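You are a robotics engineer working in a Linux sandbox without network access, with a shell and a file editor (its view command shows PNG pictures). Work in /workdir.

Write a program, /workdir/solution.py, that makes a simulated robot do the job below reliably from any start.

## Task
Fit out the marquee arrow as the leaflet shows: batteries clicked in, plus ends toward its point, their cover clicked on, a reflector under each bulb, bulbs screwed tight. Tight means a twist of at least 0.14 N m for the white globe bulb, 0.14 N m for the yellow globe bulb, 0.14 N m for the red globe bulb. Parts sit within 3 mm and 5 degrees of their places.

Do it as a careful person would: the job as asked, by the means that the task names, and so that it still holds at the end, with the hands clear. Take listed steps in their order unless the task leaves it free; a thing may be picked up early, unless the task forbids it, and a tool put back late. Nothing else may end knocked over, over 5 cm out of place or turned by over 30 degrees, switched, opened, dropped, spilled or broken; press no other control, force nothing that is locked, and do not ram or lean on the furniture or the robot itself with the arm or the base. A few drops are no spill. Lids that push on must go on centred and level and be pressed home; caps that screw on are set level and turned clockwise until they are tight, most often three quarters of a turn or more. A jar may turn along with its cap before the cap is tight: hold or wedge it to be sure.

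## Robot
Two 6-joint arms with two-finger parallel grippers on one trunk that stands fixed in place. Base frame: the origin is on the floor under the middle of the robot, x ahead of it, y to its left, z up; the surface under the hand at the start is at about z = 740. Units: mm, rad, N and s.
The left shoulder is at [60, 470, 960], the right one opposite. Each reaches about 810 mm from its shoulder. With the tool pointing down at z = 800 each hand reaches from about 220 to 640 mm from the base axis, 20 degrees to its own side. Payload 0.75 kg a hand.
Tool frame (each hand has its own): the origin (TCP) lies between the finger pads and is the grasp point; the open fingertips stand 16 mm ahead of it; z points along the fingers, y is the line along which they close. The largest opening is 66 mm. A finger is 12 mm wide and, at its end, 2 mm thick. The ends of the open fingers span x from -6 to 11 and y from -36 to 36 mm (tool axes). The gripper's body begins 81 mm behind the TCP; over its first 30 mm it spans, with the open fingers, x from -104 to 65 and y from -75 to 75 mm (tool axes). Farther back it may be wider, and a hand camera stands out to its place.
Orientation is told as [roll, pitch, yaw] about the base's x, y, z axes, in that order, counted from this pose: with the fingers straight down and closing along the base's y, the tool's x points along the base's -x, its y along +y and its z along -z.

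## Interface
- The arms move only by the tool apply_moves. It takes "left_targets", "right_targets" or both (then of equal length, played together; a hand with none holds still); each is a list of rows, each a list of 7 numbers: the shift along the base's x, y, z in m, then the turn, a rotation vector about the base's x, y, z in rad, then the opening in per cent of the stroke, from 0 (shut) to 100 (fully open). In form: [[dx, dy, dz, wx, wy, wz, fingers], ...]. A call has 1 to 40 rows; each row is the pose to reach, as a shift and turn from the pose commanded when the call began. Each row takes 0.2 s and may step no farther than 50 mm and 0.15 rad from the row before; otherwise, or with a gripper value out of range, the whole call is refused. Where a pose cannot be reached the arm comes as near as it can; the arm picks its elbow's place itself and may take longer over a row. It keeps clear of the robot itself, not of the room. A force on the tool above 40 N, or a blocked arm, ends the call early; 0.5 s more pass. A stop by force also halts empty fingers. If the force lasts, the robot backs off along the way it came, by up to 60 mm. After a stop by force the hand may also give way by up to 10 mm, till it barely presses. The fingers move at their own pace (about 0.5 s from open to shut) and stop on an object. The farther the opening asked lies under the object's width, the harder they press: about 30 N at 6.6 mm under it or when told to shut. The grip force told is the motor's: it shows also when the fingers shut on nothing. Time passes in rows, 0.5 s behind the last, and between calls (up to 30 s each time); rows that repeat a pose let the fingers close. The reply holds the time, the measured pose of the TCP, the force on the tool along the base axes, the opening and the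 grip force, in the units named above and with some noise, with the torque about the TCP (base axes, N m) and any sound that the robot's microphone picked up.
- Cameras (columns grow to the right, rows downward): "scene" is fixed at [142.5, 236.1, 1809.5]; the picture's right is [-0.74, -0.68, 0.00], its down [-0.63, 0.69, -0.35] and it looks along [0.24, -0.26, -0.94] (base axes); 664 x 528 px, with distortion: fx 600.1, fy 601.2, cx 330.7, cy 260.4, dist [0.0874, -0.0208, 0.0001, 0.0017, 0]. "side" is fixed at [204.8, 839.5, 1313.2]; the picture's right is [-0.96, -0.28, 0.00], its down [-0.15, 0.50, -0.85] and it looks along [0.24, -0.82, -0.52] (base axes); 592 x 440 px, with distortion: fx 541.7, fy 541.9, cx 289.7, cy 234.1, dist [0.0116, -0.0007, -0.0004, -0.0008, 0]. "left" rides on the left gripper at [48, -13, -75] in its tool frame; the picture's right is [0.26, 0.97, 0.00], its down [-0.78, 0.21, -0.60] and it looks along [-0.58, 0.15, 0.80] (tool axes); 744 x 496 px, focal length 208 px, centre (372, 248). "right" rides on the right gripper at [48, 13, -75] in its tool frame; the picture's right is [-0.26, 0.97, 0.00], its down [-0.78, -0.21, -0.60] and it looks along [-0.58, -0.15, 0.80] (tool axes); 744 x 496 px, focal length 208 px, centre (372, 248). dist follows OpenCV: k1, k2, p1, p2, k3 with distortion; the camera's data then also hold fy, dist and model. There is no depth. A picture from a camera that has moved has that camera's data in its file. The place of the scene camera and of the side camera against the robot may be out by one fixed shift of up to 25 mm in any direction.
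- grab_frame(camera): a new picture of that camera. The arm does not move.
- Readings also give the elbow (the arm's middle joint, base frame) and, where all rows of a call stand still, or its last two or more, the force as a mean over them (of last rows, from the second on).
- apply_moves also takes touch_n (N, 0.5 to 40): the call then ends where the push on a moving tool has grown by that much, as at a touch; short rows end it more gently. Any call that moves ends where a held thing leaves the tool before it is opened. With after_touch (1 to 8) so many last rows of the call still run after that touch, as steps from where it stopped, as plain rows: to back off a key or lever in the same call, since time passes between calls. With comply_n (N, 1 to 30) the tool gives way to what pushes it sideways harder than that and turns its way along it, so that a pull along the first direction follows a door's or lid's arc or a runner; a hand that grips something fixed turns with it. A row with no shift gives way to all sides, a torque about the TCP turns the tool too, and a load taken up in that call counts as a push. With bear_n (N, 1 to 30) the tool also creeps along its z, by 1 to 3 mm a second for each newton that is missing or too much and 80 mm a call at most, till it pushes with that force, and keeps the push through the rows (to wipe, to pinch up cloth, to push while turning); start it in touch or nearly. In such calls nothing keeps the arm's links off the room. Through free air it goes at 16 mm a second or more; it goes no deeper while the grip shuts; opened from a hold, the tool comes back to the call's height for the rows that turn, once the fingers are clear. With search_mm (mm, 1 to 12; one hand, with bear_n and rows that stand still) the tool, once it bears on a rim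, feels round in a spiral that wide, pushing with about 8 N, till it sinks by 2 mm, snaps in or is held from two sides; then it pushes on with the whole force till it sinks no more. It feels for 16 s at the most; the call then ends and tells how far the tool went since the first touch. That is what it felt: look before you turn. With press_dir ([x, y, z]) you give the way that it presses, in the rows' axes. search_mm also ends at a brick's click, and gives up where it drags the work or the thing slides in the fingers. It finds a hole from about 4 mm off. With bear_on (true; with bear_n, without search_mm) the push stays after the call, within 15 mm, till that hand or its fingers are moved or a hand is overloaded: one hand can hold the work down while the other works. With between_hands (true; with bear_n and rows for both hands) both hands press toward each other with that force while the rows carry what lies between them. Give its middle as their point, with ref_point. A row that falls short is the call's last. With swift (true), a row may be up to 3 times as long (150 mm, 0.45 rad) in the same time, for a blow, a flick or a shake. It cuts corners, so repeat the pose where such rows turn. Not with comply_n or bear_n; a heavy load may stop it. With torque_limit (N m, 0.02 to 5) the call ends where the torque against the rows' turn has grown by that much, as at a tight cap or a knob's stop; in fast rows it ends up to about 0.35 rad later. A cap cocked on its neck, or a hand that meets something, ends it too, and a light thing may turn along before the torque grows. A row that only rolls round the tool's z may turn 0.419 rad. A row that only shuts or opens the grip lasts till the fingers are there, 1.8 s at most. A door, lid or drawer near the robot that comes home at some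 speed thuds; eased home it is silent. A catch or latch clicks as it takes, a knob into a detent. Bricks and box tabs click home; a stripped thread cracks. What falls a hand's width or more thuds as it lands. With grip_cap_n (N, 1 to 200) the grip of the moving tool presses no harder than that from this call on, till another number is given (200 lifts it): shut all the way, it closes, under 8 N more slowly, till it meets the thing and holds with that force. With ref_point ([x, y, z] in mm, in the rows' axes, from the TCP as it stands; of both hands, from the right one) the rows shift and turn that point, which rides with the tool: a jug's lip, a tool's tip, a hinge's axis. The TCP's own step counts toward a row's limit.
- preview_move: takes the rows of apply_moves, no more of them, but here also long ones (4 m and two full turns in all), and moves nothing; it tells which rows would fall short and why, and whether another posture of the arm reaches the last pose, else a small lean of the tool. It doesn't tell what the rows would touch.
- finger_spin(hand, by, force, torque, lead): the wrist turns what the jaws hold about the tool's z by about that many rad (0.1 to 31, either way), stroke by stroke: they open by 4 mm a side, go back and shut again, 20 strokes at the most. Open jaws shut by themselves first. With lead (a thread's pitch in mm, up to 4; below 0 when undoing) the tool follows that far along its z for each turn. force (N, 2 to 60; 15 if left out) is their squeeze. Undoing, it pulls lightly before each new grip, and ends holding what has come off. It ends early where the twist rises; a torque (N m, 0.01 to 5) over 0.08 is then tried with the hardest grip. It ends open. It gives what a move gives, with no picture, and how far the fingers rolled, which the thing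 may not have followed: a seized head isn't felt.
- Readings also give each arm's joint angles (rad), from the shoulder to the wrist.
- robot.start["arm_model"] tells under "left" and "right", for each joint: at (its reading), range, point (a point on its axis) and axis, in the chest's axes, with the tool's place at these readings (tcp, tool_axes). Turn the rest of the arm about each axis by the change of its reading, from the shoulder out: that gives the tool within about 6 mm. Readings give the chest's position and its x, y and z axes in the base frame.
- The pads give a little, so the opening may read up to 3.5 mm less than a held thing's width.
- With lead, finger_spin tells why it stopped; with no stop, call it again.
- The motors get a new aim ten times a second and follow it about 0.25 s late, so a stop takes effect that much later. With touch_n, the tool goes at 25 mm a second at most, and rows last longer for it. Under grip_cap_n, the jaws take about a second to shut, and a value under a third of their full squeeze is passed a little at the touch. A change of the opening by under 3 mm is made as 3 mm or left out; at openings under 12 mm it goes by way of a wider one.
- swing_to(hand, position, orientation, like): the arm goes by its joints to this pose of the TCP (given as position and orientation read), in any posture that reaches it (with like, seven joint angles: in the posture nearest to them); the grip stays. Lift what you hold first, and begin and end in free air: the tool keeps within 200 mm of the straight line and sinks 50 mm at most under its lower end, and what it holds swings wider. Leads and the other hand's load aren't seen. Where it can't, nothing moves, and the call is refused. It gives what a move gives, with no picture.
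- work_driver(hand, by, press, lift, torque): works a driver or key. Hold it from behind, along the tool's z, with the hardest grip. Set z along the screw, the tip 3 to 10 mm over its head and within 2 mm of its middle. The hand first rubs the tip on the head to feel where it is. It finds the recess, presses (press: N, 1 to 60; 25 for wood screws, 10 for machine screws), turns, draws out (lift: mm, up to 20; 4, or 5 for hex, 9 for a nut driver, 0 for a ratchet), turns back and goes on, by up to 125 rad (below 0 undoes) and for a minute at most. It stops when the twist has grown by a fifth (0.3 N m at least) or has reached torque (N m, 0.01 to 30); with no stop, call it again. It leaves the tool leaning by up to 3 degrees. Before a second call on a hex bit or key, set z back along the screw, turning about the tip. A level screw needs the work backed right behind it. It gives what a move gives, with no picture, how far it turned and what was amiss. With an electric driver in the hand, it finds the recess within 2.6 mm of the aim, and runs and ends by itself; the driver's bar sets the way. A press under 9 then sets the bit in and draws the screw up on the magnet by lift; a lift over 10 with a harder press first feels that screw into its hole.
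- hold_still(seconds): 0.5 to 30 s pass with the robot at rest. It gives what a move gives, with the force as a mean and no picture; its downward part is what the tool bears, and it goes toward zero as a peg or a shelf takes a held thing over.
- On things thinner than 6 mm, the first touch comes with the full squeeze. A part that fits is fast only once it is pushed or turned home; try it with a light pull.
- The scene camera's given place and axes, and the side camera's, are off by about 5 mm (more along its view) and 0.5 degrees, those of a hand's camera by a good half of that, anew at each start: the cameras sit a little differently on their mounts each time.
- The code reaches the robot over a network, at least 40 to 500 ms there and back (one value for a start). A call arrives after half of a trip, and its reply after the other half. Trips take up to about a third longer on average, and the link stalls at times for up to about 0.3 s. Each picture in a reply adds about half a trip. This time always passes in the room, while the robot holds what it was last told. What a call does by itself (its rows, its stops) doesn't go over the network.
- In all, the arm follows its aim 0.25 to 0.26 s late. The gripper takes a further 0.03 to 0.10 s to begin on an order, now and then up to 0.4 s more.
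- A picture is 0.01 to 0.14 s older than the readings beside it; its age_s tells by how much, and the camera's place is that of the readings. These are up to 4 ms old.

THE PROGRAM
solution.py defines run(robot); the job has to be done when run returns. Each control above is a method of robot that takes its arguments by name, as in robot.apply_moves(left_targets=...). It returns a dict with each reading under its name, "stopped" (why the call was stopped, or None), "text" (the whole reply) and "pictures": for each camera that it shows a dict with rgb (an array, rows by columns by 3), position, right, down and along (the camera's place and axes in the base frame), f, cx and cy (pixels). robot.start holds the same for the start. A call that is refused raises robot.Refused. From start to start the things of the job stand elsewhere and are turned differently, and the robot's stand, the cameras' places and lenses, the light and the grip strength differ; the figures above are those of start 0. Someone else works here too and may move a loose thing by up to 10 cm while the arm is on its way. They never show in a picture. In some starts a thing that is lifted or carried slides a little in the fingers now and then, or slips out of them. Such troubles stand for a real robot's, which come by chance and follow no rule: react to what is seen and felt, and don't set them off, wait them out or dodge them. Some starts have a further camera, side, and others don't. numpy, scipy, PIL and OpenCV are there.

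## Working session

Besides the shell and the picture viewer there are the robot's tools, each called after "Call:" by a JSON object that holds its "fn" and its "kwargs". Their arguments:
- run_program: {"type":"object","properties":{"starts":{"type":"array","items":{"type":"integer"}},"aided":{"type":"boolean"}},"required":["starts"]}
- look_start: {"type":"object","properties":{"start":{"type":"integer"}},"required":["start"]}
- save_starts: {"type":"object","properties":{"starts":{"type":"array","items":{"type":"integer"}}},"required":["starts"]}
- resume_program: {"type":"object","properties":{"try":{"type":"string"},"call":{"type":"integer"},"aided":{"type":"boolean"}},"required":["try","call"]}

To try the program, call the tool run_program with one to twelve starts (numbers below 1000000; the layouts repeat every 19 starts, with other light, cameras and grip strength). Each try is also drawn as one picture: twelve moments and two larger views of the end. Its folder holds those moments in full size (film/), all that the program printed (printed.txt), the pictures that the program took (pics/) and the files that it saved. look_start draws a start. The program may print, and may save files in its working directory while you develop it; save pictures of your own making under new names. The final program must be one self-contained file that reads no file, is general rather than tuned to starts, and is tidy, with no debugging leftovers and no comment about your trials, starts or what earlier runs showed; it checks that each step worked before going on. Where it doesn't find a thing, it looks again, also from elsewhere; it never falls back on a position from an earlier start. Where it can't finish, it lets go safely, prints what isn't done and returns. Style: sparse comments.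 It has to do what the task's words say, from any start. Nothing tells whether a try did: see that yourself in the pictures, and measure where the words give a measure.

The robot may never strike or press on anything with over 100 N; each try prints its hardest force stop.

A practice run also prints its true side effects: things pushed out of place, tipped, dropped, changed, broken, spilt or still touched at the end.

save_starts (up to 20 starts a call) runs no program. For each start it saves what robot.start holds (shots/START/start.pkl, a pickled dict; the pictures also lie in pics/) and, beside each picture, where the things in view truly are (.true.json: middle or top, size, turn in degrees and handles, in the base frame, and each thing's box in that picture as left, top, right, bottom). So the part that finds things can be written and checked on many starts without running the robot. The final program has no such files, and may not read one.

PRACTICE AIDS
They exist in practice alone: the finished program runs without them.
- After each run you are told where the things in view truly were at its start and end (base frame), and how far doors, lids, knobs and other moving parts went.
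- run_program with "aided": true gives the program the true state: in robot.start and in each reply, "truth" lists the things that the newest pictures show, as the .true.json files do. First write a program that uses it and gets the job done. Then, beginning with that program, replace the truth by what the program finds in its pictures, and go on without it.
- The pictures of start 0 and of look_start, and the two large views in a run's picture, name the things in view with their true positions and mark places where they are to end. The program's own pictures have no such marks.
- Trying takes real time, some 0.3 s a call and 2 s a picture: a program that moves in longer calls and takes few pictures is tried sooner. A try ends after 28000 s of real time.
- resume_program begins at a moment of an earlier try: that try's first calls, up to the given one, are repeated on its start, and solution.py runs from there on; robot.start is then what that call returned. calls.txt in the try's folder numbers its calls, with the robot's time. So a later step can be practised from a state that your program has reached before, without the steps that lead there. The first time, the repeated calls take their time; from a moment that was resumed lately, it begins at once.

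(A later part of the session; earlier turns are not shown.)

```bash
cd /workdir && W=190 ./trc 040_start77 | grep -v "listed [yrc]" | head -120 | cut -c1-170
```

```text
[815] checkpoint ('white', 1)
[817] globe [375.44 -77.7 763.43] from [-0.14 -0.22 0.25] 0.806 29 TRUE [369, -74, 772] y114 t156
[817] axis [0.46 0.26 -0.85] 148.2 10.1
[819] globe [375.71 -77.67 764.18] from [0.27 0.03 0.75] 0.778 28 TRUE [369, -74, 772] y114 t156
[819] axis [0.51 0.2 -0.84] 147.1 15.9
[819] grasp [375.42 -74.29 774.41] slant 0.3 axis in hand [-0.52 0.43 0.74] False 40 54
[823] near [0.1 0.15 0.15] 0.547 29
[826] settled [-0.16 0.1 -0.73]
[827] gripped 35.6 12.8 [-0.47 0.17 -1.08]
[829] held [-0.75 -0.3 11.06] [-0.53 0.44 0.72] moved [-0.28 0.17 0.44 -2.41 -1.45 -1.59] 0.5 21
[829] put down [297.02 -235.83 770.44] 0.843 [0.63 -0.77 -0.01] 5 -3
[836] globe [302.11 -247.85 763.17] from [2.11 -3.85 -0.39] 0.861 31 TRUE [294, -237, 766] y38 t112
[836] axis [0.56 -0.77 -0.31] 108.2 18.1
[839] globe [301.89 -248.24 763.08] from [-0.23 -0.39 -0.09] 0.861 31 TRUE [294, -237, 766] y38 t112
[839] axis [0.56 -0.73 -0.38] 112.6 29.7
[839] grasp [303.39 -248.55 767.92] slant 0.3 axis in hand [-0.93 -0.34 0.1] False 40 54
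[842] near [0.3 -0.04 -0.06] 0.774 41
[844] settled [0.32 -0.58 -0.45]
[845] gripped 35.6 12.9 [1.33 -0.35 -0.87]
[847] held [0.8 0.28 4.89] [-0.95 -0.33 0.03] moved [-0.73 0.64 0.33 4.71 -58.65 -12.08] 0.619 26
[847] put down [298.8 -249.2 767.64] 0.45 [0.38 -0.84 0.39] 3 -3
[854] globe [292.31 -250.34 762.87] from [-7.69 -0.34 -0.01] 0.944 34 TRUE [287, -238, 759] y28 t69
[854] axis [0.28 -0.91 0.3] 72.5 9.47
[857] globe [292.07 -250.92 762.2] from [-0.24 -0.58 -0.67] 0.889 32 TRUE [287, -238, 759] y28 t69
[857] axis [0.2 -0.94 0.28] 73.5 19.2
[857] grasp [293.02 -252.99 767.04] slant 0.58 axis in hand [-0.61 -0.02 -0.79] True 40 54
[860] near [0.07 -0.72 -0.86] 0.796 39
[862] settled [0.71 -0.78 -0.25]
[863] gripped 38.3 12.6 [2.7 -1.25 1.02]
[865] held [0.75 -0.23 6.84] [-0.59 0.04 -0.81] moved [-0.33 2.08 -0.04 31.28 -26.19 -23.28] 0.806 29
[867] held [0.69 -0.07 6.81] [-0.59 0.03 -0.81] moved [-0.06 0.16 -0.03 -2.79 -3.05 1.98] 0.806 29
[867] arrow [0.27 0.21 -0.36 -1.02 0.8 0.42] 0.858 97
[869] held [1.99 -0. 5.4] [-0.65 0.06 -0.75] moved [1.29 0.07 -1.41 16.91 84.78 -12.97] 0.763 29
[869] arrow [-0.02 0.01 -0.14 -0.49 1.29 1.19] 0.869 86
[873] peck 0 [-0.48 0.45 11.21] [0.2 -1. 7.6]
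[876] peck 1 [0.47 1.41 10.84] [-1.4 -5.8 6.]
[881] peck 2 [-0.41 1.8 10.75] [-1.6 0.5 5.8]
[883] held [1.68 -0.02 5.31] [-0.7 0.05 -0.71] moved [-0.31 -0.02 -0.09 -0.59 64.87 2.11] 0.55 22
[883] arrow [-0.12 -0.09 -0.08 -0.52 1.23 -0.05] 0.849 79
[887] peck 3 [-0.47 2.25 10.94] [-1.7 -5.4 5.9]
[892] peck 4 [-0.55 1.17 10.94] [-0.8 -4.2 6.3]
[897] peck 5 [0.57 0.83 11.13] [-2.1 -5.9 5.5]
[899] held [1.5 -0.26 4.61] [-0.76 0.07 -0.65] moved [-0.18 -0.24 -0.69 9.43 80.09 -9.3] 0.667 26
[899] arrow [-0.13 -0.08 -0.13 -0.25 0.15 0.49] 0.893 75
[903] peck 6 [-2.64 1.99 12.04] [-2.5 -5. 5.7]
[908] peck 7 [1.17 1. 11.33] [-1.9 -5.7 6.5]
[910] peck 8 [-0.11 2.41 11.21] [-2.6 -4.6 5.6]
[912] held [1.48 0.12 4.79] [-0.79 0.09 -0.61] moved [-0.02 0.38 0.18 17.51 54.57 -21.09] 0.538 21
[912] arrow [0.17 0.09 -0.16 -0.31 -0.91 -0.27] 0.902 83
[915] held [1.43 -0.11 4.63] [-0.81 0.09 -0.58] moved [-0.05 -0.23 -0.17 -1.11 30.13 3.19] 0.548 23
[915] arrow [-0.01 0.19 -0.33 0.22 -2.16 -0.82] 0.848 84
[917] held [0.78 0.05 5.54] [-0.83 0.08 -0.55] moved [-0.64 0.16 0.91 -4.19 46.93 8.17] 0.619 26
[917] arrow [-0.4 -0.22 -0.37 0.18 -1.84 0.84] 0.812 82
[920] peck 9 [-1.81 1.47 11.79] [-2.8 -5.9 6.6]
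[925] peck 10 [2.06 1.76 9.4] [-0.1 -6.2 2.7]
[926] turn 0.7 -0.151 [4.36 -3.28 -1.85] [-2.5 -11.4 7.3] [-0.02 0. 0.05] 38.3
[928] held [0.02 -0.05 5.51] [-0.84 0.08 -0.54] moved [-0.76 -0.1 -0.03 -0.79 10.56 1.74] 0.619 26
[928] arrow [0.31 -0.31 0.05 -0.75 -3.28 -1.45] 0.731 98
[928] pulled [7.76 -5.83 16.25] [1.8 5.3 -4.6]
[928] TROUBLE the thread does not catch
[928] checkpoint trouble
[929] put down [300.85 -243.95 769.22] 0.15 [0.91 0.08 0.4] 4 -3
[936] scene arrow [345.92 -24.19 -1.] 0.913 False had [345.95 -24.2 -1.] TRUE [342, -20, 752] y-57 t0
[936] trays [-0.07 2.72 -0.01] [0.02 0.08 0.]
[936] listed white [481. -237. 784.] 1 TRUE [479, -231, 775] y90 t0
[936] listed white [295. -254. 762.] 0.941 TRUE [283, -251, 759] y108 t69
[938] globe [293.71 -255.24 763.06] from [-1.45 -0.89 0.59] 0.944 34 TRUE [283, -251, 759] y108 t69
[938] axis [0.99 -0. 0.11] 83.8 12.4
[940] globe [293.75 -255.39 762.58] from [0.04 -0.16 -0.48] 0.944 34 TRUE [283, -251, 759] y108 t69
[940] axis [0.94 -0.06 0.32] 71.1 18.1
[940] grasp [296.48 -255.24 767.24] slant 0.58 axis in hand [-0.59 -0.05 -0.81] True 40 54
[943] near [0.48 -0.78 -0.96] 0.84 42
[944] settled [-0.13 -0.52 0.52]
[945] gripped 38 12.6 [0.67 0.47 -0.72]
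[947] held [-0.2 0.15 4.74] [-0.58 -0.04 -0.81] moved [-1.16 0.65 -0.02 -1.64 -0.2 1.18] 0.795 31
[949] held [-0.03 0.19 4.74] [-0.57 -0.04 -0.82] moved [0.17 0.04 0. -0.91 -21.19 0.88] 0.784 29
[949] arrow [0.01 0.25 -0.04 -1.17 -0.06 1.35] 0.916 98
[951] held [-0.05 0.21 4.66] [-0.57 -0.04 -0.82] moved [-0.03 0.02 -0.08 0.67 1.27 -0.51] 0.757 28
[951] arrow [0.37 0. 0.06 -0.82 1.09 -0.18] 0.854 82
[953] peck 0 [0.3 -0.9 8.33] [-2. -1.6 4.9]
[954] turn 1.26 0.646 [0.06 0.24 -0.86] [-7.2 -15.4 7.7] [-0.08 -0.03 0.12] 38
[956] held [-1.01 0.21 4.89] [-0.59 -0.06 -0.81] moved [-0.96 -0.01 0.23 -13.89 24.88 9.59] 0.795 31
[956] arrow weak 0.641 84
[956] arrow [0.86 -0.92 2.05 -2.56 0.48 1.83] 0.641 84
[956] pulled [-0.39 0.53 8.95] [-4.2 -7.4 -10.1]
[963] arrow [0.3 0.64 -0.13 -0.69 -2.21 5.54] 0.836 143
[963] regrip [0.01 0.3 8.48] 0.967 29 TRUE [345, -21, 789] y82 t0
[969] turn 5.88 5.89 [-2.53 -3.98 -3.49] [-6. -11.7 9.3] [0.11 -0.05 0.13] 36.3
[975] arrow [-2.77 -3.74 -0.18 -2. 1.01 -10.73] 0.82 141
[975] regrip [-0.23 0.17 5.89] 0.938 30 TRUE [342, -24, 787] y106 t0
[982] turn 5.88 5.88 [-0.32 -0.76 -2.69] [2.3 4.3 -0.5] [0.11 -0.12 0.11] 38.3
[988] arrow [-0.54 -0.77 -0.46 -1.72 -0.61 -3.46] 0.862 156
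[988] regrip [-0.07 0.15 3.09] 1 36 TRUE [341, -25, 784] y129 t0
[995] turn 5.88 5.87 [-2.39 -1.68 -2.69] [1.4 -0.7 -6.1] [-0.12 0.23 0.23] 36.6
[1000] tighten [0.03 0.24 0.44] 0.11 2.95
[1004] arrow [-3.39 -1.84 -0.2 -1.69 -0.48 -39.53] 0.936 176
[1004] seated white 1 [-0.11 0.19 0.44 0. 0. 0.] 1 36 TRUE [338, -27, 781] y152 t0
[1004] checkpoint ('white', 0)
[1006] globe [481.66 -236.96 784.38] from [0.77 -0.1 0.41] 1 36 TRUE [479, -231, 775] y90 t0
[1006] grasp [481.66 -236.96 789.38] slant 2e-06 axis in hand [0. 0. -1.] True 40 54
[1009] near [-0.32 0.28 -0.03] 1 36
[1011] settled [-0.54 -0.07 -0.68]
[1012] gripped 37 12.9 [-1.82 -0.36 -1.51]
[1014] held [-2.27 -0.03 3.33] [0.01 -0. -1.] moved [-0.5 0.57 -0.15 0.01 0.01 0.] 0.913 21
[1017] held [-2.37 -0.11 3.73] [0.01 -0. -1.] moved [-0.09 -0.08 0.4 -0.02 -0.01 -0.01] 0.917 22
[1017] arrow [-0.41 -0.24 -0.44 -1.8 0.41 0.74] 0.938 105
[1019] held [-2.36 -0.1 3.69] [0.01 -0. -1.] moved [0.01 0.01 -0.04 -0. -0.01 -0.] 0.75 18
[1019] arrow [-0.03 0.01 -0.39 -1.08 0.72 -0.23] 0.971 101
[1020] peck 0 [0.05 -0.11 8.45] [3.5 5.1 8.2]
[1023] turn 5.74 5.74 [-0.97 -1.35 -3.03] [4.4 8.7 0.5] [-0.03 0.15 0.1] 36.3
[1025] held [-2.29 0.03 2.76] [0.01 -0. -1.] moved [0.07 0.13 -0.92 0. 0. 0.] 1 23
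[1025] arrow [-1.96 -4.33 0.47 -1.46 1.67 33.27] 0.886 179
[1025] pulled [0.17 0.02 6.41] [-2.9 -2.7 -9.6]
[1031] arrow [-0.02 0.33 -0.32 -0.26 -0.15 -0.82] 0.962 101
[1031] regrip [0.04 0.4 6.61] 0.912 31 TRUE [298, 28, 787] y-48 t0
[1038] turn 5.74 5.74 [0.38 -0.2 -3.44] [-0.3 3. 4.1] [-0.11 -0.03 0.12] 36.3
[1044] arrow [0.07 -0.03 -0.25 -0.99 -0.05 0.41] 0.981 102
[1044] regrip [-0.09 0.25 3.89] 0.871 27 TRUE [298, 28, 785] y-16 t0
[1049] turn 5.74 5.74 [-0.18 -0.48 -3.1] [2.1 5. 7.9] [-0.16 0.02 0.12] 38.6
[1055] arrow [-0.22 -0.53 -0.24 -0.9 0.08 2.16] 0.99 103
```

```bash
cd /workdir && ls && wc -l src/*.py && cat build.py && cat dev/j.py
```

```text
build.py
dev
pics
py
runs
shots
solution.py
src
start0
sub.py
tmp
trc
tt
   373 src/a_core.py
   280 src/b_see.py
    80 src/c_cal.py
   138 src/d_parts.py
   205 src/e_survey.py
   268 src/f_bench.py
   702 src/g_hand.py
   295 src/h_job.py
  2341 total
"""python3 build.py            -> final solution.py
python3 build.py exp.py [resume_dir call] -> dev solution (dev/cur.py + harness + experiment)"""
import sys,glob,shutil
src=''.join(open(f).read() for f in sorted(glob.glob('/workdir/src/*.py')))
open('/workdir/dev/cur.py','w').write(src)
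if len(sys.argv)==1:
    open('/workdir/solution.py','w').write(''.join(l for l in src.splitlines(True) if not l.rstrip().endswith('#D')))
elif sys.argv[1]!='-':
    exp=open(sys.argv[1]).read()
    res=sys.argv[2:] 
    open('/workdir/solution.py','w').write(f'''import sys
sys.path.insert(0,'/workdir/dev')
from cur import *
import cur, harness
from harness import checkpoint, restore, truth, P
RESUME={res!r}
{exp}
def run(robot):
    harness.launch(robot, main, RESUME)
''')
def main(robot):
    job = restore() if RESUME else Job(robot)
    stop = int(RESUME[2]) if len(RESUME) > 2 else 14
    if not hasattr(job, 'steps'): job.steps = STEPS
    for h in job.hands: h.clicked = False
    try:
        if stop < 14:
            if not job.bench: job.set_up()
            for _ in job.remaining[:stop]:
                checkpoint(job, job.remaining[0]); job.insist(job.fit)
            checkpoint(job, 'cut')
        else:
            job.work()
    except Trouble as t:
        P('GAVE UP', t, job.remaining)
    job.leave()
    P('time', job.hands[1].reply['time_s'], job.hands[0].reply['time_s'])
```

```bash
cd /workdir && cat src/g_hand.py
```

```text
# ---------------------------------------------------------------- handling

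# point: the part's point that lies on the pads, at pad. rest: the height of its origin on the ground.
# Heights over its seat: at rim a part that misses is caught; it is lowered toward aim; below through it has entered.
Kind = namedtuple('Kind', 'model point pad width squeeze rest rim aim through turns')
KINDS = {'battery': Kind(battery_model, vec(0, 0, 0), vec(3, 0, 12), 14, 200, 7, 14, 7, 14.5, [0]),
         'cover': Kind(cover_model, vec(0, 0, 15), vec(3, 0, 12), 10, 200, 0, 7, 4, 6.2, [0, math.pi]),
         'reflector': Kind(reflector_model, vec(0, 0, 16), vec(2.5, 0, 8), 48, 12, 0, 18.5, 13, 15.5, ROUND)}
KINDS.update(dict.fromkeys(BULBS, Kind(bulb_model, vec(0, 0, 0), vec(0, 0, 5), 40, 15, 18.5, 11.8, 7.9, 10.4, -ROUND)))
LYING_TILT, MOST_SLANT, TURN_STEP, LIFT, FIRM_SQUEEZE = math.radians(69), 0.68, 0.14, 28, 20
# Holds for a part in a tight spot: a point on its axis, its width there, and the angle from the axis to the closing line.
PINCHES = {'battery': [(0, 50, 0)] + [(z, 14, math.pi / 2) for z in (0, 15, -15)], 'reflector': [(14, 48, math.pi / 2)],
           'cover': [], **dict.fromkeys(BULBS, [(0, 40, math.pi / 2), (-30, 12, math.pi / 2)])}
NO_FORCE = np.zeros(3)
ORIENTATIONS = [pointing([0, 0, 0], yaw, lean).R @ rot([roll, 0, 0]) for yaw in np.radians(np.arange(0, 360, 15))
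                for lean in (0, 0.15, -0.15, 0.3, -0.3, 0.45, -0.45, 0.58, -0.58, 0.68, -0.68, 0.8, -0.8, 0.92, -0.92) for roll in (0, 0.3, -0.3)]
TILTS = [rot(tilt * rot_z(way)[:, 0]) for tilt, count in ((0.16, 6), (0.38, 12), (0.6, 18)) for way in ROUND[::36 // count]]
WALL_GRIPS = [Pose(point - WALL / 2 * out + 9 * UP, R).shifted(R @ vec(-3, 0, -16) + 5 * abs(lean) * UP)
              for a, b, along, out in walls() for way in (1, -1) for lean in (0, 0.3, -0.3, 0.5, -0.5)
              for R in [pointing(a, heading(way * along), lean).R]
              for point in np.linspace(a + 20 * along, b - 20 * along, int(norm(b - a) / 14))]


def slant(tool):
    return angle(tool.R[:, 2], -UP)


def central(grip):
    """Whether a wall grip is near enough to the arrow's middle to take most of its weight."""
    return norm((grip.p - WEIGHT_CENTRE)[:2]) < 75


def placements(held, seat):
    """Tool poses for a held part in a seat, for each turn of it that fits."""
    return [seat * Pose([0, 0, 0], rot_z(turn)) * held.pose.inv for turn in KINDS[held.kind].turns]


def best(options, complaint):
    """The thing of least cost among (cost, thing) pairs."""
    if not options:
        raise Trouble(complaint)
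    return min(options, key=lambda option: option[0])[1]


class Hand(Arm):
    """An arm that handles the parts on a bench. What it holds has its pose in the tool frame."""

    bench, held_width = None, 0

    def park(self):
        goal = pointing([270, 560 * self.side, 1000], 0.2 * self.side)
        if norm(self.tool.p - goal.p) > 40:
            self.travel(goal)

    def travel(self, goal, opening=None):
        """Goes up, across and down to a pose, no higher than it has to."""
        start, level = self.tool, TABLE

        def raised(pose):
            return pose.shifted(UP * max(0, level - pose.p[2]))

        if self.bench:
            points = gripper_points(round(max(self.width, opening or 0)))
            if self.held:
                points = np.vstack([points, self.held.surface])
            poses = [start] + [self.chain.pose(q) for q in self.line(self.q, goal, 12.0)]
            room = headroom(widened(self.bench.heights(), 10), poses, points)
            level = max(pose.p[2] - gap for pose, gap in zip(poses, room)) + 8
        goals = [raised(start)] * int(level > start.p[2] + 2) + [raised(goal)] + [goal] * int(level > goal.p[2])
        self.move(*goals, opening=opening)

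    def rate(self, poses, heights, opening):
        """For each pose a cost that grows as room gets scarce; infinite if it is blocked or out of reach."""
        costs = np.array([0.0 if self.reaches(pose, 3) else np.inf for pose in poses])
        usable = np.flatnonzero(costs == 0)
        if len(usable):
            for margin, cost in ((2, np.inf), (5, 0.5), (9, 0.15)):
                room = headroom(widened(heights, margin), [poses[k] for k in usable], gripper_points(round(opening)))
                costs[usable[room < 0]] += cost
        for k in usable:
            costs[k] += 0.02 * abs(self.chain.joints(poses[k])[5]) + 0.01 * max(0, self.chain.span(poses[k]) - 570)
        return costs

    def see_arrow(self, view):
        """Corrects the arrow's pose from a picture."""
        view = view.past(self.held) if self.held else view
        bench, model, spread = self.bench, arrow_model(self.bench.filled), [6, 6, 1, 0.003, 0.003, 0.04]
        fit = Fit([view], model, bench.arrow, spread, (10, 6, 4, 3, 2))
        if fit.score < 0.66:
            P('arrow weak', fit.score, fit.count)  #D
            turned = [bench.arrow.turned(rot_z(turn), self.tool.p) for turn in np.linspace(-0.5, 0.5, 41)]
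            guesses = reddest(view, [pose.shifted(shift) for pose in turned for shift in disc(18, 3)])
            fits = [Fit([view], model, guess, spread, (12, 8, 5, 3, 2)) for guess in guesses]
            fit = max([fit] + fits, key=lambda fit: fit.count)
        P('arrow', fit.pose.minus(bench.arrow) * [1, 1, 1, 1e3, 1e3, 1e3], fit.score, fit.count)  #D
        if fit.score < 0.5 or fit.count < 30:
            raise Trouble('the arrow is not where it was')
        bench.arrow = flat(*state_of(fit.pose), ARROW_FOOT)
        return fit.pose

    def holds(self):
        return -6.5 < self.width - self.held_width < 2

    def see_held(self, view):
        """Corrects the held part's pose in the hand."""
        held, kind = self.held, KINDS[self.held.kind]
        if not self.holds():
            raise Trouble(f'the {held.kind} is not between the fingers')
        point = held.pose(kind.point)
        turns = (0,) if held.kind in BULBS else (0, 0.12, -0.12, 0.25, -0.25, 0.4, -0.4)
        guesses = [held.pose.turned(rot_y(turn), point).shifted([0, -point[1], 0]) for turn in turns]
        views, spread = [view.within(self.tool)], [2, 0.5, 2, 0.04, 0.08, 0.04]
        fit = Fit(views, kind.model, guesses[0], spread, (5, 3, 2, 2))
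        fit = clearer(fit, locate(views, kind.model, guesses, disc(8)[:, [0, 2, 1]], spread))
        if held.kind in BULBS and axis_scores(views, fit.pose.p, fit.pose.R.T[2:])[0] < -3:
            axis = AXES[np.argmax(axis_scores(views, fit.pose.p) + 4 * AXES @ fit.pose.R[:, 2])]
            fit = Fit(views, kind.model, Pose(fit.pose.p, turn_onto(UP, axis)), spread, (5, 3, 2, 2))
        P('held', fit.pose.p, fit.pose.R[:, 2], 'moved', fit.pose.minus(held.pose) * [1, 1, 1, 1e3, 1e3, 1e3], fit.score, fit.count)  #D
        if fit.score < 0.4:
            raise Trouble(f'the {held.kind} is not seen in the hand')
        held.pose = fit.pose
        if held.kind == 'battery':
            held.pose = Pose(fit.pose.p, framed(fit.pose.R[:, 2], UP))

    # Taking a part

    def inspect(self, part):
        """Finds a loose part's exact pose from above it."""
        kind, pose, views = KINDS[part.kind], part.pose, [self.look()]
        guesses = [pose.nudged(vec(0, 0, rise, 0, 0, turn)) for rise in (0, 5, -5, 11, 17)
                   for turn in ((0,) if part.kind == 'reflector' else (0, 0.09, -0.09, 0.18, -0.18))]
        fit = locate(views, kind.model, guesses, disc(12), [4, 4, 3, 0.03, 0.03, 0.08])
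        if fit.score < 0.88:
            guesses = [pose.turned(tilt, pose(kind.point)).shifted(rise * UP) for tilt in TILTS for rise in (0, 7, 14, 21)]
            fit = clearer(fit, locate(views, kind.model, guesses, disc(12), [4, 4, 4, 0.1, 0.1, 0.2]))
        P('inspect', part.kind, fit.pose.p, fit.pose.R[:, 2], 'from', fit.pose.p - pose.p, fit.score, fit.count, tb(part.kind, pose.p))  #D
        if fit.score < 0.58 or fit.count < 15:
            raise Missing(part)
        part.pose = fit.pose
        if part.kind == 'battery':
            part.pose = Pose(fit.pose.p, framed(fit.pose.R[:, 2], -UP))

    def inspect_bulb(self, part):
        """Finds a bulb's globe and, from several sides unless it stands in the rack, its axis."""
        bench, views, centre, axis = self.bench, [], part.pose.p, np.zeros(3)
        ray = (centre - part.eye) / (centre - part.eye)[2]
        guesses = [Pose(centre + ray * (z - centre[2])) for z in TABLE + np.arange(18, 64, 6)]
        for _ in range(4):
            poses = [Pose(centre + 62 * UP - 5 * R[:, 2], R) for R in ORIENTATIONS]
            eyes = np.array([pose(self.mount.p) for pose in poses])
            costs = self.rate(poses, bench.heights(), STROKE) + [slant(pose) ** 2 for pose in poses]
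            costs += 3 * np.maximum(0, unit(eyes - centre) @ axis - 0.2)
            if views:
                costs -= np.min([np.linalg.norm(eyes - view.pose.p, axis=1) for view in views], 0) / 70
            self.travel(best([option for option in zip(costs, poses) if option[0] < 9], 'a bulb is out of reach'), STROKE)
            view = self.look()
            fit = locate([view], globe_model, guesses, disc(6 if views else 12), [4, 4, 4, 0.01, 0.01, 0.01])
            P('globe', fit.pose.p, 'from', fit.pose.p - centre, fit.score, fit.count, tb(part.kind, centre))  #D
            if fit.score < 0.55 or fit.count < 12:
                raise Missing(part)
            centre = centre if views else fit.pose.p
            view.pose = view.pose.shifted(centre - fit.pose.p)
            views.append(view)
            part.pose, ground = Pose(centre), bench.ground_at(centre)
            guesses = [Pose(centre + z * UP) for z in (0, 3, -3)]
            if bench.racked(centre):
                return
            scores = axis_scores(views, centre)
            axis, score = AXES[np.argmax(scores)], scores.max()
            P('axis', axis, math.degrees(angle(axis, UP)), score)  #D
            if views[1:] and (score > 5 * len(views) + 2 or (score > 9 and len(views) == 4)):
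                guess = Pose(centre, turn_onto(UP, axis))
                part.pose = Fit(views, bulb_model, guess, [1, 1, 1, 0.08, 0.08, 0.08], (3, 2, 2)).pose
                return
            axis = axis * (score > 6)
        if centre[2] - ground < 28:
            raise Trouble('the base of a bulb is not seen')

    def grasps(self, part, depth=1.0):
        """Costs and tool poses for gripping a loose part, with the fingertips reaching that share of their usual depth."""
        kind, axes = KINDS[part.kind], part.pose.R
        if part.kind in BULBS:
            turns = [R for R in ORIENTATIONS if abs(R[:, 1] @ axes[:, 2]) < 0.72]
        else:
            level = axes @ LYING.R.T if part.kind == 'battery' else axes
            turns = [level @ pointing(UP, yaw, lean).R for lean in (0, 0.15, -0.15, 0.3, -0.3, 0.45, -0.45)
                     for yaw in (ROUND[::2] if part.kind == 'reflector' else (0, math.pi))]
        pad = vec(*kind.pad[:2], FINGERTIP - depth * (FINGERTIP - kind.pad[2]))
        poses = [Pose(part.pose(kind.point) - R @ pad, R) for R in turns]
        costs = self.rate(poses, self.bench.heights(part), kind.width + 12)
        costs += [4 * max(0, abs(R[:, 1] @ axes[:, 2]) - 0.35) for R in turns]
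        return [(cost + slant(pose) ** 2, pose) for cost, pose in zip(costs, poses) if cost < np.inf]

    def pinch(self, part):
        """The least cramped of all holds on a part: tool pose, width and opening."""
        maps, options = [widened(self.bench.heights(part), margin) for margin in (0, 2, 4)], []
        for z, width, across in PINCHES[part.kind]:
            poses = [Pose(part.pose([0, 0, z]) - R @ vec(3, 0, 12), R) for R in ORIENTATIONS
                     if abs(math.acos(min(1, abs(R[:, 1] @ part.pose.R[:, 2]))) - across) < 0.14]
            for pose in filter(self.reaches, poses):
                room = np.ravel([headroom(heights, [pose], gripper_points(width + 8)) for heights in maps])
                options += [(slant(pose) ** 2 + np.clip(-room / 4, 0, 1).sum(), (pose, width, width + 8))] * bool(room[0] > -3)
        if not options:
            raise Missing(part, 'cannot be gripped')
        return best(options, None)

    def grasp_aside(self, part):
        """The best hold for laying a part down elsewhere; a bulb that has its base up is to come down on its side."""
        width = KINDS[part.kind].width
        options = [(cost + 3 * (1 - depth), tool) for depth in (1, 0.7, 0.4) for cost, tool in self.grasps(part, depth)]
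        if part.kind in BULBS:
            options = [(cost + 4 * max(0, angle(-part.pose.R[:, 2], tool.R[:, 2]) - 1.7), tool) for cost, tool in options]
        return (best(options, None), width, width + 14) if options else self.pinch(part)

    def placings(self, held, seat, heights):
        """Costs and tool poses for a held part in a seat."""
        kind, poses = KINDS[held.kind], placements(held, seat)
        clear = UP * (kind.rim + 6) * (held.kind == 'battery')
        return self.rate([pose.shifted(clear) for pose in poses], heights, kind.width + 8), poses

    def grasp_for(self, part, seat):
        """The best grasp from which a part can go straight into its seat, or None."""
        heights, options = self.bench.heights(part), []
        for cost, tool in self.grasps(part):
            held = Part(part.kind, tool.inv * part.pose)
            if part.kind in BULBS:
                base = -held.pose.R[:, 2]
                if angle(base, UP) > MOST_SLANT or abs(base[1]) > 0.4 or (base[0] < 0.1 and angle(part.pose.R[:, 2], UP) > 0.1):
                    continue
                cost += 1.5 * angle(base, UP) ** 2 + 0.5 * abs(base[1])
            options.append((cost, tool, held))
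        found, holds = [], set()
        for cost, tool, held in sorted(options, key=lambda option: option[0]):
            if found and cost > min(total for total, _ in found):
                break
            hold = tuple((held.pose.R[:, 2] * 12).round())
            if hold in holds:
                continue
            holds.add(hold)
            if part.kind in BULBS:
                extra = 0 if len(self.stroke(held, seat, heights)) > 5 else np.inf
            else:
                extra = self.placings(held, seat, heights)[0].min()
            found += [(cost + extra, tool)] * bool(extra < np.inf)
        return best(found, None) if found else None

    def take(self, part, k):
        """Picks a part up; tells whether it is held so that it can go into seat k."""
        kind, seat = KINDS[part.kind], self.bench.arrow * self.bench.seat(part.kind, k)
        self.clicked = False
        if part.kind in BULBS:
            self.inspect_bulb(part)
        else:
            self.travel(self.grasp_aside(part)[0].shifted(40 * UP), STROKE)
            self.inspect(part)
        if any(part.near(self.bench.arrow * self.bench.seat(name, n), 8) for name, n in self.bench.fitted
               if name == part.kind or {name, part.kind} <= set(BULBS)):
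< truncated lines 260-417 >
...):
            beside = rot_z(2.4 * n)[:, 0] * 0.55 * math.sqrt(max(0, n - 2))
            if n % 3 == 0 or not tool:
                seat, tool = self.approach(k, tool)
            else:
                self.move(tool.shifted(beside + (kind.rim + 2) * UP), pace=12.0)
            self.settle(tool.shifted(beside + (kind.rim + 2) * UP), 0.6, 3)
            self.move(tool.shifted(beside + kind.aim * UP), pace=4.0, force=NO_FORCE)
            P('peck', n, self.bench.arrow.R.T @ (self.tool(self.held.pose.p) - seat.p), self.force)  #D
            if self.over(seat) < kind.through:
                yield seat, tool.shifted(beside)
                self.move(self.tool.shifted((kind.rim + 10) * UP))
                tool = None
        raise Awkward(f'the {self.held.kind} does not go in')

    def over(self, seat):
        """The held part's height over its seat."""
        return (self.tool(self.held.pose.p) - seat.p)[2]

    def press(self, tool, most):
        """Presses down at a pose's place, harder and harder; tells whether the part has clicked home."""
        for force in range(4, most + 1, 4):
            if not self.clicked:
                self.bear(self.chain.joints(Pose([*tool.p[:2], self.tool.p[2]], tool.R)), -force * UP)
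                P('press', force, self.tool.p - tool.p, self.force, self.clicked)  #D
        self.relax()
        return self.clicked

    def click_on(self, k):
        for _, tool in self.entries(k):
            if self.press(tool, 32):
                return self.let_go(6)

    def lay_in(self, k):
        """Lays the held battery level in its slot; a pinch is too weak to press it home for certain."""
        for seat, tool in self.entries(k):
            for _ in range(4):
                if self.press(tool, 8):
                    return self.let_go(5)
                self.see_held(self.look())
                rise = (self.tool.R @ self.held.pose.R)[2, 2]
                P('lying', rise, self.over(seat), self.bench.arrow.R.T @ (self.tool(self.held.pose.p) - seat.p))  #D
                if abs(rise) < 0.07 and self.over(seat) < 8.8:
                    self.bench.begun = 'battery', k
                    return self.let_go(5)
                # An end that is caught on the slot's wall tips up; the nub at the plus end is caught lower down.
                tool = tool.shifted(seat.R[:, 2] * (1.2 if rise < -0.035 else -1.2))
                eased = Pose([*tool.p[:2], self.tool.p[2] + 2.5], tool.R)
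                for _ in range(2):
                    self.move(eased, pace=6.0, force=NO_FORCE)
                self.move(eased.shifted(-4 * UP), pace=4.0, force=NO_FORCE)

    def hover(self, name, k, opening):
        """Goes to just over the part in a seat, turning the hand as little as it can."""
        above = Part(name, (self.bench.arrow * self.bench.seat(name, k)).shifted(24 * UP))
        options = [(cost + norm(pose.minus(self.tool)[3:]), pose) for cost, pose in self.grasps(above)]
        tool = best(options, f'the seat of the {name} is out of reach')
        self.travel(tool, opening)
        return tool

    def push_home(self, name, k):
        """Presses a battery that lies in its slot down with the fingertips until it clicks."""
        bench, kind = self.bench, KINDS[name]
        tool = self.hover(name, k, kind.width + 10)
        seat = self.see_arrow(self.look()) * bench.seat(name, k)
        self.grip(4)
        tool = tool.shifted(seat.p + kind.rest * UP - tool([kind.pad[0], 0, FINGERTIP]))
        self.settle(tool.shifted(9 * UP), 1.0)
        self.move(tool.shifted(4 * UP), pace=4.0, force=NO_FORCE)
        if not self.press(tool, 32) and (self.tool.p - tool.p)[2] > 1.2:
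            bench.begun = None
            raise Trouble('the battery does not click in')

    def set_in(self, k):
        seat, _ = next(self.entries(k))
        for push in (0, 2, 4):
            if self.over(seat) > 2.5:
                self.move(self.tool.shifted((0.5 - self.over(seat)) * UP), pace=6.0, force=-push * UP)
                P('set', self.tool(self.held.pose.p) - seat.p, self.force)  #D
        if self.over(seat) > 4:
            raise Trouble('the reflector sticks on its socket')
        self.bench.begun = 'reflector', k
        self.let_go()

    def check_seat(self, name, k):
        """Makes sure, by one of some pictures, that a reflector or a bulb sits in its place."""
        bench, model = self.bench, globe_model if name in BULBS else seated_reflector_model
        if norm(self.tool.p - bench.arrow(bench.seat(name, k).p)) > 60:
            self.hover(name, k, STROKE)
        for rise, turn in ((30, 0), (10, 0.6), (10, 0.6)):
            self.move(Pose(self.tool.p + rise * UP, self.tool.R @ rot_z(-turn * np.sign(self.q[5]))))
            view = self.look()
            seat = self.see_arrow(view) * bench.seat(name, k)
            fit = Fit([view], model, seat, [2, 2, 3, 0.06, 0.06, 0.06], (5, 3, 2, 2))
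            P('seated', name, k, fit.pose.minus(seat) * [1, 1, 1, 1e3, 1e3, 1e3], fit.score, fit.count, tb(name, seat.p))  #D
            if fit.score > 0.42 and norm(fit.pose.p - seat.p) < 2.8 and angle(fit.pose.R[:, 2], UP) < 0.08:
                return
        bench.begun = bench.begun if name in BULBS else None
        raise Trouble(f'the {name} is not in its seat')

    # Screwing a bulb in

    def stroke(self, held, seat, heights):
        """The longest run of tool poses that turns a held bulb clockwise in its socket."""
        costs, poses = self.placings(held, seat, heights)
        runs = [[]]
        for cost, pose in zip(np.tile(costs, 2), poses * 2):
            if cost == np.inf:
                runs.append([])
            else:
                runs[-1].append(pose)
        return max(runs, key=len)[:len(poses) - 3]

    def helix(self, way, lead):
        """Joint rows that turn the held bulb about the upright as far as there is room, rising by lead each turn."""
        start, heights = self.tool, widened(self.bench.heights(), 2)
        axis, rows = start(self.held.pose.p), [self.q]
        while len(rows) < 45:
            turned = TURN_STEP * len(rows)
            pose = start.turned(rot_z(way * turned), axis).shifted(UP * lead * turned / (2 * math.pi))
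            q = self.chain.joints(pose)
            blocked = headroom(heights, [pose], gripper_points(KINDS[self.held.kind].width + 8))[0] < 0
            if blocked or not self.reaches(pose, -5) or np.abs(q - rows[-1]).max() > 0.5:
                break
            rows.append(q)
        return rows[1:]

    def turn(self, push):
        """One clockwise stroke from where the tool is; tells whether a rising twist ended it."""
        rows = self.helix(-1, -PITCH)
        if not rows:
            raise Trouble('there is no room to turn the bulb')
        before = self.q[5], self.tool(self.held.pose.p)  #D
        stopped = self.follow(rows, force=-push * UP, torque_limit=0.15)
        P('turn', len(rows) * TURN_STEP, self.q[5] - before[0], self.tool(self.held.pose.p) - before[1], self.force, self.torque, self.width)  #D
        if stopped and 'torque' not in stopped:
            raise Trouble(stopped)
        return bool(stopped)

    def regrip(self, name, k):
        """Takes a bulb that stands in its socket from above, at a stroke's start; tells how high it stands."""
        bench, kind = self.bench, KINDS[name]
        run = self.stroke(Part(name, Pose(kind.pad, DOWNWARD)), bench.arrow * bench.seat(name, k), bench.heights())
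        tool = best([(0, pose) for pose in run[:1]], 'the socket is out of reach').shifted(6 * UP)
        if slant(self.tool) > 0.04 or norm(self.tool.p - tool.p) > 9:
            self.move(self.tool.shifted(40 * UP))
            self.travel(tool.shifted(40 * UP), kind.width + 14)
            self.move(tool)
        else:
            self.follow([np.r_[self.q[:5], self.chain.joints(tool)[5]]])
        view = self.look()
        seat = self.see_arrow(view) * bench.seat(name, k)
        fit = locate([view], globe_model, [seat.shifted(z * UP) for z in range(0, 13, 2)], disc(2), [2, 2, 2, 0.01, 0.01, 0.01])
        P('regrip', fit.pose.p - seat.p, fit.score, fit.count, tb(name, seat.p))  #D
        if fit.score < 0.55:
            bench.begun = None
            raise Trouble('the bulb is not in its socket')
        centre = vec(*seat.p[:2], fit.pose.p[2])
        self.settle(tool.shifted(centre - tool(kind.pad)), 0.8, 3)
        self.grip(0, kind.squeeze)
        self.held, self.held_width = Part(name, self.tool.inv * Pose(centre)), kind.width
        return centre[2] - seat.p[2]

    def comes_out(self, seat, k):
        """Whether a light pull lifts the held bulb out of its socket."""
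        self.move(self.tool.shifted((THREAD + 5 - self.over(seat)) * UP), pace=6.0, force=NO_FORCE)
        view = self.look()
        self.see_held(view)
        seat = self.see_arrow(view) * self.bench.seat(self.held.kind, k)
        P('pulled', self.tool(self.held.pose.p) - seat.p, self.force)  #D
        return self.over(seat) > THREAD + 1.5 or norm((self.tool(self.held.pose.p) - seat.p)[:2]) > 4

    def start_thread(self, k):
        """Sets the held bulb in its socket and turns it; it is let go only once its thread has caught."""
        (seat, _), loose = next(self.entries(k)), False
        try:
            self.turn(3.5)
            loose = self.comes_out(seat, k)
        finally:
            if not loose:
                self.bench.begun = self.held.kind, k
                self.let_go(16)
        if loose:
            raise Awkward('the thread does not catch')

    def screw_home(self, name, k):
        """Turns a bulb that stands in its socket, stroke by stroke, until it is down and tight."""
        idle, enough = [0.1], 0.27
        for _ in range(12):
            height, start = self.regrip(name, k), self.q[5]
            try:
                resists = self.turn(3.0 if height > THREAD - 1 else 0.5) or self.torque[2] > 0.22
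                height -= (self.q[5] - start) * PITCH / (2 * math.pi)
                if not resists:
                    idle.append(self.torque[2])
                elif height < 2:
                    if self.tighten(np.median(idle), enough):
                        return
                    enough = max(enough - 0.03, 0.19)
            finally:
                self.let_go(16)
        raise Trouble('the bulb does not get tight')

    def tighten(self, idle, enough):
        """Holds the arrow down and twists on; tells whether the twist, less the wrist's own friction, got to be enough."""
        self.grip(0, FIRM_SQUEEZE)
        self.bear(self.q, -6 * UP)
        twists = [0.0] * 3
        while len(twists) < 27 and self.aim[5] < self.chain.limits[5, 1] - 0.03:
            self.send([self.aim + vec(0, 0, 0, 0, 0, 0.012)] * 2)
            twists.append(self.torque[2] - idle)
            if np.mean(twists[-4:]) > enough or twists[-1] > enough + 0.09:
                P('tighten', np.array(twists[3:]), idle, self.q[5])  #D
                return True
        P('tighten not', np.array(twists[3:]), idle, self.q[5])  #D
        return False

    # Sliding the arrow

    def pull(self, arrows):
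        """The best grip on a wall for sliding the arrow through these poses: merit, grip and the poses it serves."""
        bench, points = self.bench, gripper_points(14)
        loads = [drag_load(before, after) for before, after in zip(arrows, arrows[1:])]
        grips = [grip for grip in WALL_GRIPS if self.reaches(arrows[0] * grip, 6)]
        if not grips:
            return 0, None, []
        costs = self.rate([arrows[0] * grip for grip in grips], bench.heights(walls=False), 14)
        around, options = widened(bench.heights(arrow=False), 4), [(0, None, [])]
        # Feet that are off the table catch on its edge unless their end of the arrow is raised.
        hanging = lifted(OUTLINE, 0)[bench.overhang(state_of(arrows[0])) > SAFE_OVERHANG + 15] - WEIGHT_CENTRE
        for cost, grip in zip(costs, grips):
            tools, levers = [arrows[0] * grip], []
            for arrow, (force, moment) in zip(arrows[1:] if cost < np.inf else [], loads):
                lever = 0 if central(grip) else abs(moment - np.cross(grip.p, force)[2])
                tool = arrow * grip
                if (np.maximum(np.array(levers + [lever]) - 60, 0).sum() > 120 or not self.reaches(tool, 6)
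                        or abs(self.chain.joints(tool)[5] - self.chain.joints(tools[-1])[5]) > 1):
                    break
                tools.append(tool)
                levers.append(lever)
            if levers:
                count = int(np.argmin(np.r_[headroom(around, tools[1:], points) > 0, False]))
                merit = count / (1 + np.mean(levers) / 200 + 0.3 * cost + 0.3 * slant(grip))
                catches = len(hanging) and not (central(grip) and hanging.mean(0) @ (grip.p - WEIGHT_CENTRE) > 0)
                options.append((merit / (1 + 9 * catches), grip, arrows[1:count + 1]))
        return max(options, key=lambda option: option[0])

    def raise_by(self, rise):
        """Lifts a load by about so many mm; tells the force that it takes."""
        start = self.tool
        for weight in (6, 8, 9.5, 11):
            self.move(start.shifted(rise * UP), pace=6.0, force=weight * UP)
            P('raise', weight, (self.tool.p - start.p)[2], self.force)  #D
            if (self.tool.p - start.p)[2] > rise / 3:
                break
        return weight

    def slide(self, grip, arrows):
        """Pinches a wall and slides the arrow through the poses; near its middle, the wall is raised a little."""
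        bench = self.bench
        self.travel((bench.arrow * grip).shifted(30 * UP), 30)
        self.see_arrow(self.look())
        tool = bench.arrow * grip
        self.move(tool.shifted(15 * UP), opening=14)
        self.move(tool, pace=12.0)
        self.settle(tool, 1.5)
        self.grip(0)
        P('pinch', self.width, self.tool.minus(tool)[:3], tb('arrow'))  #D
        if not 0.3 < self.width < 6:
            self.grip(14)
            raise Trouble('the fingers missed the wall')
        grip = bench.arrow.inv * self.tool
        try:
            rise, weight, drag = (7, self.raise_by(7), 1.2) if central(grip) else (0, -1.5, 3.5)
            rows = [self.chain.joints(arrow * grip.shifted(rise * UP), 3.0) for arrow in arrows]
            ways = [after.R @ drag_load(before, after)[0] for before, after in zip([bench.arrow] + arrows, arrows)]
            stopped = self.follow(rows, force=drag * np.array(ways) + weight * UP)
            P('slid', weight, self.tool.minus(arrows[-1] * grip), self.force, self.torque, self.width)  #D
            bench.arrow = flat(*state_of(self.tool * grip.inv), ARROW_FOOT)
            if stopped:
                raise Trouble(stopped)
            if rise:
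                self.move(bench.arrow * grip, pace=4.0, force=NO_FORCE)
        finally:
            self.let_go(12)
        self.move(self.tool.shifted(45 * UP))
```

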